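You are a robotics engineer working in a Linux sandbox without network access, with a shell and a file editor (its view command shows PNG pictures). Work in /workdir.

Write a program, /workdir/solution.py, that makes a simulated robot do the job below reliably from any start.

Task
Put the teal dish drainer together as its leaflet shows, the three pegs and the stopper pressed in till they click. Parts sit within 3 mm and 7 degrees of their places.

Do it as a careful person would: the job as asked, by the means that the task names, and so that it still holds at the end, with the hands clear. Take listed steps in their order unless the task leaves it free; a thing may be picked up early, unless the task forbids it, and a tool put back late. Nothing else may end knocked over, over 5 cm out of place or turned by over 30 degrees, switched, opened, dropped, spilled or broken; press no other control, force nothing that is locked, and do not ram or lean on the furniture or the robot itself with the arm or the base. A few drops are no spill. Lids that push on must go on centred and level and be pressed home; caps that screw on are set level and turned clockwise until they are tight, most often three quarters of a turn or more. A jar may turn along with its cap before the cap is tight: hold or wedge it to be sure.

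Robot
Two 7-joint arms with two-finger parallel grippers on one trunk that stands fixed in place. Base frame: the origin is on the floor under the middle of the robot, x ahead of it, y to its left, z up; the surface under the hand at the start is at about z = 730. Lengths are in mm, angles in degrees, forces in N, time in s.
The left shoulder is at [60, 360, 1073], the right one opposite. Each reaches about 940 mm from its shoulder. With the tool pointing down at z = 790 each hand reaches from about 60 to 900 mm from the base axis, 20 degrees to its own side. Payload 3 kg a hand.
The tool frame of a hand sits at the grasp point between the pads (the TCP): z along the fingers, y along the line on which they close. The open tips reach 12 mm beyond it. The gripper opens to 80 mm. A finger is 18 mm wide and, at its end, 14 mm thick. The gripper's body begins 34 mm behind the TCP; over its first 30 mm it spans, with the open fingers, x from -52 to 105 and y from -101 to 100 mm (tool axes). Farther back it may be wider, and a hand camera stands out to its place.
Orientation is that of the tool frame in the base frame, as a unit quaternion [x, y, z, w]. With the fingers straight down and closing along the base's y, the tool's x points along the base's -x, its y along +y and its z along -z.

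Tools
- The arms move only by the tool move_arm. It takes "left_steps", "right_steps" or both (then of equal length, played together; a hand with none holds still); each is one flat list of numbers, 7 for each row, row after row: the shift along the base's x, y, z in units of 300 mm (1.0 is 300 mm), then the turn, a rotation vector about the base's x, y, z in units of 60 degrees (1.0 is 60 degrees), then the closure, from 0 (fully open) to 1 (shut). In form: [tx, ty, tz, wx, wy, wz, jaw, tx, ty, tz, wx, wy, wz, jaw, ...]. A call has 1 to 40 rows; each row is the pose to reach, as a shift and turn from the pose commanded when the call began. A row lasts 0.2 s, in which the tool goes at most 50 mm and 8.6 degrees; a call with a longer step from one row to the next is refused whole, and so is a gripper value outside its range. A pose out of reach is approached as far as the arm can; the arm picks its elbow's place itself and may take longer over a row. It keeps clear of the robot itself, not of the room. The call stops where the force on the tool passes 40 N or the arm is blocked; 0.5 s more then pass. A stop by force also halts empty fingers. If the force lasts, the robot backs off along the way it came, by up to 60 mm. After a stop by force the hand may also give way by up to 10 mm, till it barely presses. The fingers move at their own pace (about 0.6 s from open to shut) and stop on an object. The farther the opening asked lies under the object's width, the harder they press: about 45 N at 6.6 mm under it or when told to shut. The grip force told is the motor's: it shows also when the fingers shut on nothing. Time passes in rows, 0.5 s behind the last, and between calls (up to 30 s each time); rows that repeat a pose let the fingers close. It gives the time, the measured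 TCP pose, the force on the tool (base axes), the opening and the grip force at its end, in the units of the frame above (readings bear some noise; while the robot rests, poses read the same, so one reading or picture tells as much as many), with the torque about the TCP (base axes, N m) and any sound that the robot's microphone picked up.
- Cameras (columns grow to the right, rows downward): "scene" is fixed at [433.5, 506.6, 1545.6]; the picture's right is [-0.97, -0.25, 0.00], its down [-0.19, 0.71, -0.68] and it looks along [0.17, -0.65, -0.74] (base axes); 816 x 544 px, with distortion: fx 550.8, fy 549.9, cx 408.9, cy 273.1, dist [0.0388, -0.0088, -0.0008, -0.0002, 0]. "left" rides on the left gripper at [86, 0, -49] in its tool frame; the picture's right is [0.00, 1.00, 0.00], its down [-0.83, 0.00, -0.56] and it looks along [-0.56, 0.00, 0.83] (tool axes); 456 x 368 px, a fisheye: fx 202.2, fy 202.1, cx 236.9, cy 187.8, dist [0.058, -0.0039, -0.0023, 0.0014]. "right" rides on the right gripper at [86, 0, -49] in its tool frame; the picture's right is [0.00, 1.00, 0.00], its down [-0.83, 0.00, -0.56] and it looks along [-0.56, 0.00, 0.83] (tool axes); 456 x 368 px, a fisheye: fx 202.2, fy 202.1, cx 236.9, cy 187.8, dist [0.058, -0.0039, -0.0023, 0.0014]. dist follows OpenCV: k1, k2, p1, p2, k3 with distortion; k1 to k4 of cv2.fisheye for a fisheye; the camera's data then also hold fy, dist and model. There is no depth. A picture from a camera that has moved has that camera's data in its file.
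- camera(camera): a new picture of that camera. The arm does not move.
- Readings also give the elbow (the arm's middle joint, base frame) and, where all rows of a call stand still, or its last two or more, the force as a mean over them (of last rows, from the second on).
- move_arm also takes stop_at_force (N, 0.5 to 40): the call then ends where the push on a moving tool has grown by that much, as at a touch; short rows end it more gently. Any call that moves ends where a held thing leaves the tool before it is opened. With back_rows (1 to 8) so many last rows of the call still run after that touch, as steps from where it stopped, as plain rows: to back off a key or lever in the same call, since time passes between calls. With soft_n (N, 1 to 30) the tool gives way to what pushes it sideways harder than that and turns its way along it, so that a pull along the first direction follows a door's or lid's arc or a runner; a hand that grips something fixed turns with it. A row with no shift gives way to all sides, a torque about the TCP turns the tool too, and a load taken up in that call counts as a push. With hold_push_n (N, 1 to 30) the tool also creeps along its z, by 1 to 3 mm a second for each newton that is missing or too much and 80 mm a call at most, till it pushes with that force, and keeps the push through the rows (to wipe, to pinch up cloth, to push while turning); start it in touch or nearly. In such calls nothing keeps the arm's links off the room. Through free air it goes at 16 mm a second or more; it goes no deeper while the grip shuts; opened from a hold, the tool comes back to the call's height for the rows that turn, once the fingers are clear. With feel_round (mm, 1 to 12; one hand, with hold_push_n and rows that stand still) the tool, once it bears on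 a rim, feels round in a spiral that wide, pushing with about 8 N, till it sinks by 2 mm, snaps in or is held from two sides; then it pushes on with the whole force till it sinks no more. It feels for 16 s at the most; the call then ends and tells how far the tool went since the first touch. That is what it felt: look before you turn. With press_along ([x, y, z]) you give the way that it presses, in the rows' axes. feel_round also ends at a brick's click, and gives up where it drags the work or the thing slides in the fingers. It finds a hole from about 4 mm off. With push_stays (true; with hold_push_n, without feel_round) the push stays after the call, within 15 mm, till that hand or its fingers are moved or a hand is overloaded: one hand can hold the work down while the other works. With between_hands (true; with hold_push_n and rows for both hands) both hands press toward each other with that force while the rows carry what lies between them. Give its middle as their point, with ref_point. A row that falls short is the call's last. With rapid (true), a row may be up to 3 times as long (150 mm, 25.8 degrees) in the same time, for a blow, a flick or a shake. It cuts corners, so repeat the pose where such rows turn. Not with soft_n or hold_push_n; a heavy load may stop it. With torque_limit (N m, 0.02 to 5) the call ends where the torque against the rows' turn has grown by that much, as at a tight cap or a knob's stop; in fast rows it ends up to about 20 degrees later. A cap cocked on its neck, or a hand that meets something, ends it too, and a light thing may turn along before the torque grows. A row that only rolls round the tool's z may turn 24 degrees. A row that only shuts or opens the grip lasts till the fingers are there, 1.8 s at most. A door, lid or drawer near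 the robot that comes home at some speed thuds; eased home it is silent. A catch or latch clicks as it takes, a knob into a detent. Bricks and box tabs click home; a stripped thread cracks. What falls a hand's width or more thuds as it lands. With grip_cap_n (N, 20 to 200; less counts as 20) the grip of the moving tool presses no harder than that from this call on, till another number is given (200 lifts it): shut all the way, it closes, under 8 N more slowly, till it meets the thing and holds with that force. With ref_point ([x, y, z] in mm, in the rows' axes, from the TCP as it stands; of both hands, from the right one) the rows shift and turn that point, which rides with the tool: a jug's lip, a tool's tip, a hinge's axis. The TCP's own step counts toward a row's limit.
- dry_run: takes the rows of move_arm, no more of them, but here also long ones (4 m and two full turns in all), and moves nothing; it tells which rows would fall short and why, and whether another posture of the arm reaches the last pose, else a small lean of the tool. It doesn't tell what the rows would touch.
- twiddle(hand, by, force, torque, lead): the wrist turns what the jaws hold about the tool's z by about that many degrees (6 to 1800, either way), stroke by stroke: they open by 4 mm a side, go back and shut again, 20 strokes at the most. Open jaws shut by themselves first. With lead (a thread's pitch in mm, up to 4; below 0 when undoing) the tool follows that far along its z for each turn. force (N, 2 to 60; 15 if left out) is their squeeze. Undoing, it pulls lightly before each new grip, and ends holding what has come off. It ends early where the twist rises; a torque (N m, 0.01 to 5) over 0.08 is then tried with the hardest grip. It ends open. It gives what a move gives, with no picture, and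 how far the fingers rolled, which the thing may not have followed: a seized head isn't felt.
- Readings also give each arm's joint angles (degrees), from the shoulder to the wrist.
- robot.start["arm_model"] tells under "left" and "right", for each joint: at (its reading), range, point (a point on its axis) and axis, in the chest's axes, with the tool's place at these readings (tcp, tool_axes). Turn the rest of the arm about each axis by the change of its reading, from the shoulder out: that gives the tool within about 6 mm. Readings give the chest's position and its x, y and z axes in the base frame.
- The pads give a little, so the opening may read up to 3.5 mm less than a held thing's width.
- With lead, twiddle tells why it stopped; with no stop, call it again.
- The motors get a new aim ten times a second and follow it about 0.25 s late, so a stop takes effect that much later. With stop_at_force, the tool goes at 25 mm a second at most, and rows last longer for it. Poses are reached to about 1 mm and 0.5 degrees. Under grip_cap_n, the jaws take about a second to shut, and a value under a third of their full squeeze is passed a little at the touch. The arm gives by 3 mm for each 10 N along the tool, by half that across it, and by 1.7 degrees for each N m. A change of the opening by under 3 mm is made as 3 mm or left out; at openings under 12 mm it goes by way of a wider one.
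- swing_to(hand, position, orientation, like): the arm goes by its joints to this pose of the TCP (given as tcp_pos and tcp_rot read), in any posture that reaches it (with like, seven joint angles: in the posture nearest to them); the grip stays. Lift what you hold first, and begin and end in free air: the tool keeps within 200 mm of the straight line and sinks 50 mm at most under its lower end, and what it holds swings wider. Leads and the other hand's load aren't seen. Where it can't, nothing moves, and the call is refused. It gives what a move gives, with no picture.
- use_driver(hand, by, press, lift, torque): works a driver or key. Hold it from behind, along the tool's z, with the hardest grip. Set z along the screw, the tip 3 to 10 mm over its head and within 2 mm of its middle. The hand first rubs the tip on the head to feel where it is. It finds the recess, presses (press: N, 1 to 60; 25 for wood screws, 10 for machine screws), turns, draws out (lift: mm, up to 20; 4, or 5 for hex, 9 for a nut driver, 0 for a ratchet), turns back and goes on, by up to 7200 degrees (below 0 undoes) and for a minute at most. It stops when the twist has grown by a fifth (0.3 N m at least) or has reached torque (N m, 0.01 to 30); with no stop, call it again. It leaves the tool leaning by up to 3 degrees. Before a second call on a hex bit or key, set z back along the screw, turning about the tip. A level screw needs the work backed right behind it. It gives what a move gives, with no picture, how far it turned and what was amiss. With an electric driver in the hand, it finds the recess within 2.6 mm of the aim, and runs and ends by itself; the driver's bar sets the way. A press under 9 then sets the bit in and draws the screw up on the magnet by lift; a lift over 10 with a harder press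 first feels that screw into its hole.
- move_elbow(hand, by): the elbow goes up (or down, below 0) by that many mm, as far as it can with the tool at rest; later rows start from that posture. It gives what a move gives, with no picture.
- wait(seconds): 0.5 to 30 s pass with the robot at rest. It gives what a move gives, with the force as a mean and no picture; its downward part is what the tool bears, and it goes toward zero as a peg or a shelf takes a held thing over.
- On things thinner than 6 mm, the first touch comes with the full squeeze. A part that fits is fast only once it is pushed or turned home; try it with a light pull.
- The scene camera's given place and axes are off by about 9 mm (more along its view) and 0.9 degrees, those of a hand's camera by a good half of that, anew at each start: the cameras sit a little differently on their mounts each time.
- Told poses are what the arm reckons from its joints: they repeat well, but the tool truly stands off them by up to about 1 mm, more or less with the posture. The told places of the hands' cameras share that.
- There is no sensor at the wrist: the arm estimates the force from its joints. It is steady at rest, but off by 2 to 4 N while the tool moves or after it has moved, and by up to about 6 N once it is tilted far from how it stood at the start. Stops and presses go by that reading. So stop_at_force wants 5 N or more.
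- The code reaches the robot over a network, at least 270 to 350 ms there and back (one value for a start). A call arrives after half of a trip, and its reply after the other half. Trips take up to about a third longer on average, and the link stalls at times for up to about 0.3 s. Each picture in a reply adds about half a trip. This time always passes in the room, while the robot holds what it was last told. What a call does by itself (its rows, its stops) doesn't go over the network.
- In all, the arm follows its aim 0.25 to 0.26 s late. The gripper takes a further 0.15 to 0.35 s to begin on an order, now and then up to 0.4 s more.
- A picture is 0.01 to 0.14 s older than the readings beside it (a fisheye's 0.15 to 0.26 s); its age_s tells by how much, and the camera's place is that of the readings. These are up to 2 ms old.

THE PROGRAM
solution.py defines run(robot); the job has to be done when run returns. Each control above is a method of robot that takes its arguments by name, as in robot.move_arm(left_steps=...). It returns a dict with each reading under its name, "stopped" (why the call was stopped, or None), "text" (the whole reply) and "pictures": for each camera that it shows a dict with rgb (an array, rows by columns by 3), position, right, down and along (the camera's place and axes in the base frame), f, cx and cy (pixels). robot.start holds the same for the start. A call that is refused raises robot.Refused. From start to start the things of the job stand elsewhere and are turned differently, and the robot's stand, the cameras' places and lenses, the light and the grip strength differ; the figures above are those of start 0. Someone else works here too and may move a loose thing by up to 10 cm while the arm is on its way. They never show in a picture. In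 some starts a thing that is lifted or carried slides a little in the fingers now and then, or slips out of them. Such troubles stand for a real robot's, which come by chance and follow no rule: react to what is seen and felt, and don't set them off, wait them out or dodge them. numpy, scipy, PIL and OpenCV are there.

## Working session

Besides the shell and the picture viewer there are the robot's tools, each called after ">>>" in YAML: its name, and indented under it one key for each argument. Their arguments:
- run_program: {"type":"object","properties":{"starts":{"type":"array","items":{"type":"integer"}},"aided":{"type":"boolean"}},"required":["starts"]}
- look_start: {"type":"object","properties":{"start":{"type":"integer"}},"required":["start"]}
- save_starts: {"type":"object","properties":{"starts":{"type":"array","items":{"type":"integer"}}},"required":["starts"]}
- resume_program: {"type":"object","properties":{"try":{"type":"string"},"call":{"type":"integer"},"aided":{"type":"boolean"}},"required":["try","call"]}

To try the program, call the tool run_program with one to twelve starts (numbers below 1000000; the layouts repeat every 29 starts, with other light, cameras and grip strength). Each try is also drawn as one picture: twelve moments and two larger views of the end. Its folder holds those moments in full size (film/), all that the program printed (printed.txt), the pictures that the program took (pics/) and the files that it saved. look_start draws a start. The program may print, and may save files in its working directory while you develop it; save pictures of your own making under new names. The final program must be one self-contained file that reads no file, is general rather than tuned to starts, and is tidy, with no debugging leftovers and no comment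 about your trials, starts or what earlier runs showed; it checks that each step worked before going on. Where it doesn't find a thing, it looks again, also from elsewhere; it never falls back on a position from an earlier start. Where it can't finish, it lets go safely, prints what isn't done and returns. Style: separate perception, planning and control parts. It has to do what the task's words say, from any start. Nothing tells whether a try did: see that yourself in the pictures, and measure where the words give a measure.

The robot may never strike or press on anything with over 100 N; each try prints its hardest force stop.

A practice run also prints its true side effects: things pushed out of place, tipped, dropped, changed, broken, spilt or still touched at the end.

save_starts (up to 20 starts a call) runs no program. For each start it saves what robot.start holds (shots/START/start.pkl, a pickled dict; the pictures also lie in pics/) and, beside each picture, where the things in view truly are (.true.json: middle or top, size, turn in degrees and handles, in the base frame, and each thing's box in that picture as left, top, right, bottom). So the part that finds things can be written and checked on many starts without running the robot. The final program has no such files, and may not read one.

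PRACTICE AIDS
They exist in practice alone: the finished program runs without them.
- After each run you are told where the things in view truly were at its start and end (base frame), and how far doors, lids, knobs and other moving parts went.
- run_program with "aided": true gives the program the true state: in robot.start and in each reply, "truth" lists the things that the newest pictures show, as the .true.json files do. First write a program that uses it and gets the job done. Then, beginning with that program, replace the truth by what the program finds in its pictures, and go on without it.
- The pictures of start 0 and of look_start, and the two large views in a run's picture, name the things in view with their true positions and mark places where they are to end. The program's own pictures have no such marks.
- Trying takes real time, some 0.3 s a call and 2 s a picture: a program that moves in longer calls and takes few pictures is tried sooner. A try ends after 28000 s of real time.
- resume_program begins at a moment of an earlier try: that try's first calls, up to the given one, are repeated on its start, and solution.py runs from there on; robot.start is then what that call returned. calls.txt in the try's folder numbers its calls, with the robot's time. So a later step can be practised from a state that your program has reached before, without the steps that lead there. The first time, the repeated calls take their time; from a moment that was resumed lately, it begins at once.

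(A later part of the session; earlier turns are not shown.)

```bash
        closing = way * np.array(axis, float)
        down = unit(-part.pose[2, :3] + (part.pose[2, :3] @ closing) * closing)
        upright = frame(point, np.column_stack([np.cross(closing, down), closing, down]))
        for lean, gape in itertools.product((0, -15, 15), (22, 12)):
            for back in np.arange(0, 11.6, 0.5):
                grip = upright @ turn("y", lean) @ shift(z=-back)
                cost = judge.cost(side, part.pose @ grip, min(80, width + gape))
                if np.isfinite(cost):
                    yield cost + abs(lean) / 10 + back / 4 + 8 / gape, side, grip, min(80, width + gape), width
                    break


def hands_clear(grip, opening, other_grip, other_opening):
    """Whether two hands can come to their grips on one part, and leave them."""
    hand, points = hand_shape(round(opening)), np.vstack(hand_points(round(other_opening)))
    return not any(hand.touches(carry(shift(z=back) @ inverse(grip) @ other_grip @ shift(z=-other_back), points), 3)
                   for back, other_back in ((0, 0), (0, 15), (0, 35), (15, 0), (35, 0)))


def meetings(side, grip, other_grip):
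    """The part's poses at which one hand can pass it to the other, each from its own side: cost and pose."""
    inward = unit(grip[:3, 2] - other_grip[:3, 2])
    middle = -grip[:3, 2] - other_grip[:3, 2] + 0.2 * grip[:3, 0]
    top = unit(middle - (middle @ inward) * inward)
    across = -SIDES[side] * inward
    axes = np.array([np.cross(across, top), across, top])
    for yaw, roll in itertools.product((0, -30, 30), (0, -30, 30)):
        pose = frame(MEETING) @ turn("z", yaw) @ turn("y", roll) @ frame(axes=axes)
        tools = {side: pose @ grip, other(side): pose @ other_grip}
        cost = sum(strain(hand, tool) + heading(hand, tool)[1] / 100 for hand, tool in tools.items())
        if np.isfinite(cost) and arm_gap(*(forearm_spheres(*pair) for pair in tools.items())) > ARM_GAP:
            yield cost + (abs(yaw) + abs(roll)) / 100, pose


def rescues(world, part, host, seat):
    """The ways to bring a fallen part into a seat, by way of both hands."""
    kind, judge, cleared = part.kind, Judge(Relief(world)), Judge(Relief(world, [part]))
    for _, side, grip, opening, width in sorted(pinchings(judge, part), key=lambda way: way[0]):
        found = []
        for (cost, second), wide in itertools.product(grips(kind, (0,)), kind.handling.openings):
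            more, spin = cleared.setting(other(side), kind, second, host.pose @ seat, 0)
            if np.isfinite(more) and hands_clear(grip, width + 10, second, wide):
                transfer = Transfer(cost + more - wide / 10, other(side), part, second, wide, seat @ turn("z", spin))
                found += [(transfer.cost + strained, Rescue(side, grip, opening, width, meeting, transfer))
                          for strained, meeting in meetings(side, grip, second)]
        yield from (rescue for _, rescue in sorted(found, key=lambda pair: pair[0])[:3])


def free_spots(world, side, kind, grip):
    """Poses on the table where a held part can be set down with room all round, those near the base first."""
    judge, base = Judge(Relief(world)), world.all(BASE)[0].pose
    places = grid(np.arange(400, 780, 25), SIDES[side] * np.arange(-100, 420, 25))
    for (x, y), yaw in itertools.product(sorted(places, key=lambda at: np.hypot(*at - base[:2, 3])), (0, 90, 180, 270)):
        pose = level(x, y, TABLE, yaw)
        if judge.relief.room(carry(pose, kind.shape.skin + UP), 0) == MARGINS[-1]:
            if judge.cost(side, pose @ grip, kind.handling.openings[0]) < 1.3:
                yield pose


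def slide(start''')
sub(P,'''        ways += [(1 + abs(lean) / 25 + abs(offset) / 40 + abs(askew) / 50, side, offset, spin + 180 * (lean < 0), lean, 0)
                 for lean in (14, 26, -14, -26, -35, -43)]
''','''        for lean in (14, 26, -14, -26, -35, -43):
            cost = 1 + abs(lean) / 25 + abs(offset) / 40 + abs(askew) / 50
            ways.append((cost, side, offset, spin + 180 * (lean < 0), lean, 0))
''')
sub(P,'''                    yield Drag(cost + self.judge.cost(side, start @ touch, opening), side, self.rail, touch, opening, goal)
''','''                    cost += self.judge.cost(side, start @ touch, opening)
                    yield Drag(cost, side, self.rail, touch, opening, goal)
''')
sub(P,'''    middle = carry(pose, (0, 0, 0.4 * kind.shape.corners[:, 2].max()))
''','''    middle = carry(pose, (0, 0, 0.4 * kind.height))
''')
sub(P,'''    for yaw, (lean, below_axis), distance in itertools.product(range(0, 360, 15), ((8, -12), (25, -2)), (270, 320, 380)):
''','''    tilts = (8, -12), (25, -2)
    for yaw, (lean, below_axis), distance in itertools.product(range(0, 360, 15), tilts, (270, 320, 380)):
''')

F='src/f_rig.py'
cut(F,'    def listen','    def look','''    def listen(self, reply):
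        """Keeps track of whether a catch has snapped shut, and has not popped open again."""
        heard = str(reply.get("heard"))
        self.clicked = (self.clicked or "snap" in heard) and "pop" not in heard

''')
cut(F,'    def rows','    def play','''    def rows(self, side, poses):
        here, jaw = self.pose(side), np.clip(1 - self.openings[side] / 80, 0, 1)
        rows, turned = [], np.zeros(3)
        for pose in poses:
            short = rotation_between(here, pose)
            turned = min(short, short - 360 * unit(short), key=lambda way: np.linalg.norm(way - turned))
            rows += [*(pose - here)[:3, 3] / 300, *turned / 60, jaw]
        return {f"{side}_steps": [float(value) for value in rows]}

''')
sub(F,'''        return frame(self.readings[f"{side}_tcp_pos"], Rotation.from_quat(self.readings[f"{side}_tcp_rot"]).as_matrix())
''','''        axes = Rotation.from_quat(self.readings[f"{side}_tcp_rot"]).as_matrix()
        return frame(self.readings[f"{side}_tcp_pos"], axes)
''')
sub(F,'''    def press(self, side, force, poses=None):''','''    def press(self, side, force, poses=None, **options):''')
sub(F,'press_along=[0, 0, -1])','press_along=[0, 0, -1], **options)')
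E
cat > src/g_job.py <<'E'
# ======================================================================================================
# Control: the job
# ======================================================================================================

OVERVIEW = ((520, 180, 970), (600, 400, 970), (770, 330, 960), (780, 70, 950))
AROUND_BASE = ((65, 10, 220), (0, 25, 260), (0, -20, 200), (-75, 10, 220), (-150, 0, 220))    # yaw, lean, distance
LOWEST_LOOK = 880.0
HOVER = 12.0
FINGERTIP = 12.0
ROUNDS = 10

# Where a part is tried, one after the other, if it does not go in: along and across the fingers, and its yaw.
PROBES = ((0, 0, 0), (0, 0, 0), (1.1, 0, 0), (-1.1, 0, 0), (0, 0.9, 0), (0, -0.9, 0),
          (1.5, 1.2, 0), (-1.5, -1.2, 0), (-1.5, 1.2, 0), (1.5, -1.2, 0))
SLOT_PROBES = ((0, 0, 0), (0, 0, 0), (0, 0.5, 0), (0, -0.5, 0), (0, 0, 0.8), (0, 0, -0.8), (0, 1, 0), (0, -1, 0),
               (0, 0.5, -1), (0, -0.5, 1), (0, -0.5, -1), (0, 0.5, 1), (0, 1.5, 0), (0, -1.5, 0))


@dataclass
class Load:
    """A part in a hand."""
    side: str
    part: Thing
    grip: np.ndarray            # the tool's pose in the part's frame, as last measured
    width: float = None
    anchor: np.ndarray = None   # the grip as it was taken, or as it was found after a slide


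class Assembly:
    """Builds the drainer."""

    def __init__(self, robot):
        self.rig, self.world, self.load = Rig(robot), World(), None

    # ---- Looking round

    def tour(self, stations):
        """Takes a picture at each of the poses that `stations` gives for a side, with one hand after the other."""
        views = []
        for side in SIDES:
            self.rig.jaws(side, 80)
            for pose in stations(side):
                if np.isfinite(strain(side, pose)):
                    self.rig.move(side, [pose])
                    views.append(self.rig.look(side))
            self.rig.move(side, [rest_pose(side)])
            self.rig.straighten(side)
        return views

    def survey(self, round_number):
        """Looks at the whole table, from other places in each round, and finds out anew where everything is."""
        for side in SIDES:
            self.rest(side)
        aside = (0, -1, 1)[round_number % 3]
        views = self.tour(lambda side: [tool_pose((x - 30 * abs(aside), y * SIDES[side], z), 25 * aside)
                                        for x, y, z in OVERVIEW])
        guess = Chart(views).guesses(BASE.shape, BASE.cues, (0, 180), 1)[0]

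        def around_base(side):
            poses = [aimed(guess[:3, 3], yaw * SIDES[side] + 15 * aside, lean, distance)
                     for yaw, lean, distance in AROUND_BASE]
            return [at_height(pose, max(pose[2, 3], LOWEST_LOOK)) for pose in poses]

        views += self.tour(around_base)
        if not self.world.things:
            pose, borne = calibrate(views, guess)
            DEBUG.append(("calibrate", np.round(borne, 2), pose))
            if min(borne, default=0) < BASE.sure:
                self.rig.forget_mounts()
                raise Trouble("the pictures of the base do not agree")
            self.world.stock(pose)
        self.world.update(views)

    # ---- Moving about

    def way(self, side, start, goal, opening, load=None, relief=None):
        points = carry(inverse(load.grip), load.part.kind.shape.skin) if load else None
        relief = relief or Relief(self.world, [load.part] if load else ())
        return route(side, start, goal, relief, opening, self.rig.spheres(other(side)), points)

    def feasible(self, side, corners):
        return bool(corners) and self.rig.reaches(side, self.rig.path(side, corners, 42))

    def travel(self, side, goal):
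        """Takes a hand up and across to straight above a pose, clear of everything."""
        load = self.load if self.load and self.load.side == side else None
        corners = self.way(side, self.rig.pose(side), goal, self.rig.width(side), load)
        if corners is None:
            raise Trouble(f"the {side} hand has no free way")
        self.rig.move(side, corners[:-1], 30 if load else 42)

    def rest(self, side):
        here = self.rig.pose(side)
        if gap(here, rest_pose(side)) > 5:
            corners = self.world.things and self.way(side, here, rest_pose(side), self.rig.width(side))
            self.rig.move(side, corners or [at_height(here, max(here[2, 3], LOWEST_LOOK + 30)), rest_pose(side)])
        self.rig.straighten(side)

    def approach(self, side, goal, part, short=0):
        """Moves slowly to a pose. Only its last `short` mm may be barred."""
        if gap(self.rig.pose(side), goal) > 1 and self.rig.feel(side, goal) and gap(self.rig.pose(side), goal) > short:
            raise Trouble(f"the {side} hand met something on its way to the {part.kind.name}")

    def come_over(self, side, part, tool, opening):
        """Brings a hand over a part, looks whether it is still there, and comes to just above the pose
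        `tool` in its frame."""
        rig = self.rig
        rig.openings[side] = opening
        self.travel(side, at_height(part.pose @ tool, part.top + 50))
        self.approach(side, at_height(part.pose @ tool, part.top + 50), part)
        if not self.world.track(part.root, [rig.look(side)]):
            raise Trouble(f"the {part.kind.name} is not where it was")
        rig.move(side, [at_height(part.pose @ tool, part.top + 22)], 15)

    # ---- Taking

    def holds(self, load):
        return abs(self.rig.width(load.side) - load.width + 0.8) < 1.9

    def grasp(self, side, part, pose, width):
        """Shuts the fingers on a part that is at a pose, and gives it as a load. They centre it between them."""
        rig, opening = self.rig, self.rig.openings[side]
        grip = inverse(pose) @ rig.pose(side)
        rig.jaws(side, 0)
        load = Load(side, part, grip, width, grip)
        if not self.holds(load):
            rig.jaws(side, opening)
            raise Trouble(f"the fingers did not close on the {part.kind.name}")
        return load

    def take(self, side, part, grip, opening, width, to_floor=False):
        """Picks a part up. The fingertips may be sent down to what it lies on."""
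        rig = self.rig
        self.come_over(side, part, grip, opening)
        self.approach(side, raised(part.pose @ grip, -2.5 * to_floor), part, 5 * to_floor)
        across = (inverse(part.pose @ grip) @ rig.pose(side))[1, 3] * rig.pose(side)[:3, 1]
        self.load = self.grasp(side, part, frame(across) @ part.pose, width)
        part.lose()
        rig.move(side, [raised(rig.pose(side), 26)], 7)

    def rescue(self, plan):
        """Picks a fallen part up and passes it to the other hand, which takes it by its top."""
        rig, transfer = self.rig, plan.transfer
        giver, taker, part = plan.side, transfer.side, transfer.part
        self.take(giver, part, plan.grip, plan.opening, plan.width, to_floor=True)
        self.travel(giver, plan.meeting @ plan.grip)
        rig.move(giver, [plan.meeting @ plan.grip])
        rig.openings[taker] = transfer.opening
        before = transfer.grip @ shift(z=-APPROACH)
        self.travel(taker, plan.meeting @ before)
        rig.move(taker, [plan.meeting @ before])
        views = [rig.look(side) for side in SIDES]
        pose, borne = tumble(views, part.kind, rig.pose(giver) @ inverse(self.load.grip), within=4, degrees=8)
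        DEBUG.append(("NOTE meet", round(borne, 2), inverse(plan.meeting) @ pose))
        if borne < SURE or not self.holds(self.load):
            raise Trouble(f"the {part.kind.name} is not to be seen in the {giver} hand")
        rig.move(taker, [pose @ before], 15)
        self.approach(taker, pose @ transfer.grip, part)
        self.load = self.grasp(taker, part, rig.pose(taker) @ inverse(transfer.grip), part.kind.handling.width)
        rig.jaws(giver, min(80, plan.width + 10))
        rig.move(giver, [rig.pose(giver) @ shift(z=-2 * APPROACH)], 15)
        self.rest(giver)

    def drag(self, plan):
        """Slides a rail over the table under the fingertips."""
        rig, side, rail = self.rig, plan.side, plan.part
        self.come_over(side, rail, plan.touch, plan.opening)
        rig.feel(side, raised(rail.pose @ plan.touch, -5), 2, 5)
        rig.press(side, 8)
        if abs((rig.pose(side) - rail.pose @ plan.touch)[2, 3]) > 3.5:
            raise Trouble("the fingertips did not land on the rail")
        way = slide(rail.pose, plan.goal, 7) + [plan.goal] * 2
        stopped = rig.press(side, 8, [pose @ plan.touch for pose in way])
        rail.place = plan.goal
        rig.move(side, [raised(rig.pose(side), 50)], 12)
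        if stopped or not self.world.track(rail, [rig.look(side)], 14):
            raise Trouble("the rail did not follow the fingers")

    # ---- Setting down

    def post_observer(self):
        """Brings the free hand to where it sees the held part from the side. Tells whether it did."""
        load, side, relief = self.load, other(self.load.side), Relief(self.world)
        holder = self.rig.pose(load.side)
        self.rig.openings[side] = 80
        for goal in viewpoints(side, load.part.kind, holder @ inverse(load.grip), holder, self.world, relief)[:8]:
            corners = self.way(side, self.rig.pose(side), goal, 80, relief=relief)
            if self.feasible(side, corners):
                self.rig.move(side, corners)
                return True
        return False

    def measure(self, host, observed):
        """Measures the held part and what it is to go into, in the same pictures."""
        load, world, rig = self.load, self.world, self.rig
        if not self.holds(load):
            raise Trouble(f"the {load.part.kind.name} slipped out of the fingers")
        tool = rig.pose(load.side)
        views = [rig.look(side) for side in (load.side, other(load.side))[:1 + observed]]
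        held = [(load.part.kind.shape, tool @ inverse(load.grip))]
        if not world.track(host.root, views, blockers=held):
            raise Trouble(f"the {host.root.kind.name} is not where it was")
        world.register(host, views, held)
        load.grip, slid = world.held_pose(load.part, load.anchor, tool, views)
        if slid:
            load.anchor = load.grip

    def set_in(self, host, goal, entry, clicks=False):
        """Brings the held part to its place `goal` in a host, and feels it in. A part that is to click stops
        a little short of it."""
        load, rig = self.load, self.rig
        side, kind = load.side, load.part.kind

        def tool_at(height, probe=(0, 0, 0)):
            tool = raised(host.pose @ goal @ turn("z", probe[2]), height) @ load.grip
            across = unit(tool[:3, 1] * [1, 1, 0])
            return frame(probe[0] * np.cross(across, UP) + probe[1] * across) @ tool

        def height_left():
            return rig.pose(side)[2, 3] - tool_at(0)[2, 3]

        self.travel(side, tool_at(entry + HOVER))
        if rig.feel(side, tool_at(entry + HOVER)):
            rig.move(side, [raised(rig.pose(side), HOVER)], 7)
        observed, rig.clicked = self.post_observer(), False
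        for probe in SLOT_PROBES if kind is PARTITION else PROBES:
            self.measure(host, observed)
            for height in (entry + 7, entry + 2.5):
                rig.move(side, [tool_at(height, probe)], 6)
            if not rig.feel(side, tool_at(max(entry - 9, -2), probe), 1.6, 6) and entry > 7:
                rig.feel(side, tool_at(-2, probe), 2.0 if entry < 25 else 4.0, 8)
            DEBUG.append(("touch", (round(height_left(), 1), (rig.pose(side) - tool_at(0, probe))[:2, 3].round(1)), np.eye(4)))
            if height_left() < max(entry - (0.8 if clicks else 2.5), 3):
                rig.press(side, 10)
                DEBUG.append(("touch", ("p", round(height_left(), 1)), np.eye(4)))
                if rig.clicked or height_left() < 3.3:
                    return
            rig.move(side, [raised(rig.pose(side), entry + HOVER - height_left())], 7)
        raise Trouble(f"the {kind.name} does not go in")

    def let_go(self, host, place):
        load, rig = self.load, self.rig
        rig.press(load.side, 2)
        rig.jaws(load.side, min(80, load.width + load.part.kind.handling.release - load.part.kind.handling.width))
        load.part.host, load.part.place, self.load = host, place, None
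        rig.move(load.side, [at_height(rig.pose(load.side), load.part.top + above) for above in (20, 65)], 12)

    def put_away(self):
        """Puts what a hand still holds back into its block, or else on a free spot of the table."""
        load, rig = self.load, self.rig
        if not load or not self.holds(load):
            self.load = None
            return
        self.rest(other(load.side))
        if load.part.home and tilt_of(load.grip @ DOWN) < 45:
            block, place = load.part.home
            try:
                self.set_in(block, place, block.kind.height - place[2, 3])
                return self.let_go(block, place)
            except Trouble as trouble:
                print(f"The {load.part.kind.name} does not go back: {trouble}.")
                self.rest(other(load.side))
        for pose in itertools.islice(free_spots(self.world, load.side, load.part.kind, load.grip), 20):
            if self.feasible(load.side, self.way(load.side, rig.pose(load.side), pose @ load.grip, load.width, load)):
                self.travel(load.side, pose @ load.grip)
                rig.feel(load.side, raised(pose @ load.grip, -3), 4)
                return self.let_go(None, pose)
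        raise Trouble(f"there is no place to put the {load.part.kind.name} down")

    def press_home(self, part):
        """Presses a part that stands in its seat with the shut fingertips, till it clicks."""
        rig = self.rig
        for side, touch in thumbs(self.world, part)[:10]:
            if self.feasible(side, self.way(side, rig.pose(side), part.pose @ touch, 0)):
                break
        else:
            raise Trouble(f"no hand can press the {part.kind.name}")
        self.come_over(side, part, touch, 0)
        rig.feel(side, raised(part.pose @ touch, -3), 1.6, 6)
        height, rig.clicked = (rig.pose(side) - part.pose @ touch)[2, 3], False
        for force in (12, 22, 30, 30) if -2 < height < 5.5 else ():
            if not rig.clicked:
                rig.press(side, force, soft_n=2)
        DEBUG.append((f"NOTE thumb {height:.1f} {rig.clicked}", "", np.eye(4)))
        rig.move(side, [raised(rig.pose(side), 40)], 8)
        part.clicked = rig.clicked
        if not part.clicked:
            part.lose()
            raise Trouble(f"the {part.kind.name} did not click")

    # ---- The steps

    def choose_transfer(self, parts, host, seat):
        """The best of the transfers that the arm can carry out from where it is."""
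        for transfer in itertools.islice(transfers(self.world, parts, host, seat), 25):
            side, part = transfer.side, transfer.part
            taking, setting = part.pose @ transfer.grip, host.pose @ transfer.goal @ transfer.grip
            there = self.way(side, self.rig.pose(side), taking, transfer.opening)
            back = there and self.way(side, taking, setting, part.kind.handling.width, Load(side, part, transfer.grip))
            if back and self.feasible(side, there + back):
                return transfer
        return None

    def choose_rescue(self, part, host, seat):
        for plan in itertools.islice(rescues(self.world, part, host, seat), 25):
            side, transfer = plan.side, plan.transfer
            there = self.way(side, self.rig.pose(side), part.pose @ plan.grip, plan.opening)
            if there and self.feasible(side, there + [there[-2], plan.meeting @ plan.grip]):
                setting = raised(host.pose @ transfer.goal @ transfer.grip, 100)
                if self.feasible(transfer.side, [plan.meeting @ transfer.grip, setting]):
                    return plan
        return None

    def bring_nearer(self, rails):
        """Slides one of the rails to where it is easier to take. Tells whether it did."""
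        for plan in drags(self.world, rails)[:10]:
            there = self.way(plan.side, self.rig.pose(plan.side), plan.part.pose @ plan.touch, plan.opening)
            if there and self.feasible(plan.side, there + [plan.goal @ plan.touch]):
                DEBUG.append(("plan", ("DRAG", plan.side, round(plan.cost, 1), plan.opening, plan.goal[:2, 3].round()), plan.touch))
                self.drag(plan)
                self.rest(plan.side)
                return True
        return False

    def fetch(self, parts, host, seat):
        """Gets one of the parts into a hand. Gives the place in the host to which that hand can bring it."""
        kind, transfer = parts[0].kind, self.choose_transfer(parts, host, seat)
        for _ in range(6 if kind is RAIL and not parts[0].stray else 0):
            if transfer and transfer.cost < AWKWARD or not self.bring_nearer(parts):
                break
            transfer = self.choose_transfer(parts, host, seat)
        if transfer:
            DEBUG.append(("plan", (kind.name, transfer.side, round(transfer.cost, 1)), transfer.grip))
            self.take(transfer.side, transfer.part, transfer.grip, transfer.opening, kind.handling.width)
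            return transfer.goal
        if parts[0].stray and (plan := self.choose_rescue(parts[0], host, seat)):
            DEBUG.append(("plan", ("RESCUE", plan.side, round(plan.transfer.cost, 1)), plan.grip))
            self.rescue(plan)
            return plan.transfer.goal
        raise Trouble(f"no hand can get at the {kind.name}")

    def put_in(self, parts, host, seat):
        """Brings one of the parts into a seat, and looks whether it stays there. Gives that part."""
        rig, goal = self.rig, self.fetch(parts, host, seat)
        side, part, handling = self.load.side, self.load.part, self.load.part.kind.handling
        self.set_in(host, goal, handling.entry, handling.clicks)
        if handling.clicks and not rig.clicked:
            rig.press(side, 20)
        self.let_go(host, goal)
        views, part.clicked = [rig.look(side)], rig.clicked
        self.rest(other(side))
        self.rest(side)
        if not self.world.track(host.root, views) or not (self.world.confirm(part, views) or part.clicked):
            part.lose()
            raise Trouble(f"the {part.kind.name} does not seem to sit in its place")
        return part

    def build_in(self, kind, host, seat):
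        """Does one step. A part that has strayed is dealt with before the others of its kind."""
        parts = [part for part in self.world.all(kind) if part.seat is None and not part.missing]
        if not parts:
            raise Trouble(f"no {kind.name} is to be seen")
        part = next((part for part in parts if sits(kind, inverse(host.pose) @ part.pose, seat)), None)
        if part:
            part.host, part.place = host, level_under(inverse(host.pose) @ part.pose, seat[2, 3])
        else:
            part = self.put_in([part for part in parts if part.stray] or parts, host, seat)
        if kind.handling.clicks and not part.clicked:
            self.press_home(part)
        part.seat = seat
        for side in SIDES:
            self.rest(side)

    def run(self):
        """Works in rounds: a survey, then the steps that it shows to be open, till they are done or something
        goes wrong. The job is done when a survey shows none."""
        for round_number in range(ROUNDS):
            try:
                self.put_away()
                self.survey(round_number)
                if not self.world.open_steps():
                    print("The drainer is together.")
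                    return
                while steps := self.world.open_steps():
                    self.build_in(*steps[0])
            except (Trouble, self.rig.robot.Refused) as trouble:
                print(f"Looking again, as {trouble}.")
        self.give_up()

    def give_up(self):
        try:
            self.put_away()
            for side in SIDES:
                self.rest(side)
        except (Trouble, self.rig.robot.Refused) as trouble:
            print(f"The hands are not clear, as {trouble}.")
        steps = self.world.open_steps() if self.world.things else STEPS
        print("Not built in:", ", ".join(kind.name for kind, _, _ in steps) or "nothing, but the last check is open")


def run(robot):
    Assembly(robot).run()
E
python3 - <<'E'
def sub(f,a,b):
    t=open(f).read(); assert t.count(a)==1,(f,a,t.count(a)); open(f,'w').write(t.replace(a,b))
sub('src/e_plan.py','def free_spots(','''def thumbs(world, part):
    """The ways to set the shut fingertips on top of a part, the best first: side and the tool's pose in its frame."""
    judge, ways = Judge(Relief(world, [part])), []
    for side, spin in itertools.product(SIDES, range(0, 360, 15)):
        touch = tool_pose((0, 0, part.kind.height + FINGERTIP), spin)
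        tool = part.pose @ touch
        cost = judge.cost(side, tool, 0) + heading(side, tool)[1] / 200 + gap(tool, rest_pose(side)) / 300
        ways.append((cost, side, touch))
    return [(side, touch) for cost, side, touch in sorted(ways, key=lambda way: way[0]) if np.isfinite(cost)]


def free_spots(''')
sub('src/e_plan.py','APPROACH = 70.0\n','APPROACH = 70.0\nFINGERTIP = 12.0\n')
sub('src/g_job.py','FINGERTIP = 12.0\n','')
sub('src/e_plan.py','tip = shift(-9 * np.sign(lean), 0, -12)','tip = shift(-9 * np.sign(lean), 0, -FINGERTIP)')
sub('src/e_plan.py','dip = 12 * (np.cos','dip = FINGERTIP * (np.cos')
sub('src/f_rig.py','''        self.mounts = {side: Estimate(np.eye(4), 6, 0.6) for side in SIDES}
''','')
sub('src/f_rig.py','''        self.clicked = False

''','''        self.clicked = False
        self.forget_mounts()

    def forget_mounts(self):
        self.mounts = {side: Estimate(np.eye(4), 6, 0.6) for side in SIDES}

''')
E
python3 build.py; cat dev/t_plan.py
```

```text
from tools import *
import sys
only=[a for a in sys.argv[1:] if not a.isdigit()]
for s in [int(a) for a in sys.argv[1:] if a.isdigit()]:
    W=load_world(f'worlds/{s}.pkl'); o=f'{s}: '; t0=time.time()
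    for kind,hk,seats in STEPS:
        seats=list(seats); host=W.all(hk)[0]
        if kind is DIVIDER: seats=sorted(seats,key=lambda seat:-(W.base.pose@seat)[1,3])
        while seats:
            parts=[t for t in W.all(kind) if t.seat is None]
            if only and kind.name[:3] not in only:
                parts[0].host,parts[0].place,parts[0].seat=host,seats[0],seats.pop(0); continue
            t=next(transfers(W,parts,host,seats[0]),None)
            for _ in range(4):
              if kind is RAIL and (not t or t.cost>AWKWARD):
                t1=time.time(); d=drags(W,parts); o+=f'[was {t.cost if t else 99:.1f} {time.time()-t1:.0f}s '
                if d: d=d[0]; o+=f'DRAG {d.side[0]}{d.cost:.1f} {d.part.pose[:2,3].round()}->{d.goal[:2,3].round()} r{wrap(yaw_of(d.goal)-yaw_of(d.part.pose)):.0f} l{tilt_of(d.touch@DOWN):.0f} o{d.opening:.0f}'.replace('.',''); d.part.place=d.goal; t=next(transfers(W,parts,host,seats[0]),None)
                o+='] '
                if not d: break
            if t:
                p=t.part; g=t.grip; lean=tilt_of(g@DOWN); oth=other(t.side); hov=raised(host.pose@t.goal,kind.handling.entry+HOVER)
                r=route(t.side,p.pose@g,hov@g,Relief(W,[p]),p.kind.handling.width,arm_spheres(oth,rest_pose(oth)),carry(inverse(g),kind.shape.skin))
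                p.host,p.place=None,NOWHERE; vp=viewpoints(oth,kind,hov,hov@g,W,Relief(W))
                if t.cost>5 or r is None or not vp: o+=f"{kind.name[:3]} {t.side[0]}{t.cost:.1f}"+(f"/l{lean:.0f}" if lean>1 else '')+(f"/o{g[0,3]:.0f}" if g[0,3] else '')+(' NOROUTE' if r is None else '')+('' if vp else ' NOVIEW')+' '
                goal=t.goal
            else: p=parts[0]; goal=seats[0]; o+=f'{kind.name[:3]} NONE{p.pose[:2,3].round()} '
            p.host,p.place,p.seat=host,goal,seats.pop(0)
    print(o,round(time.time()-t0),flush=True)
```

```bash
cd /workdir && ls && wc -l src/* dev/*.py
```

```text
build.py
dev
pics
py
runs
shots
solution.py
src
src_v1
start0
v
worlds
   285 src/a_head.py
   214 src/b_models.py
   229 src/c_vision.py
   374 src/d_world.py
   454 src/e_plan.py
   115 src/f_rig.py
   401 src/g_job.py
     9 dev/calls.py
    33 dev/cam.py
  2072 dev/drainer.py
    44 dev/ex.py
    87 dev/fitdev.py
    44 dev/gbase.py
    68 dev/harness.py
    18 dev/mkworlds.py
    63 dev/parfit.py
    50 dev/ph.py
    41 dev/pm.py
    14 dev/sheet.py
     4 dev/sol_dev.py
    27 dev/summ.py
    28 dev/t_plan.py
     5 dev/t_world.py
    65 dev/tools.py
     8 dev/top.py
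     7 dev/tr.py
  4759 total
```

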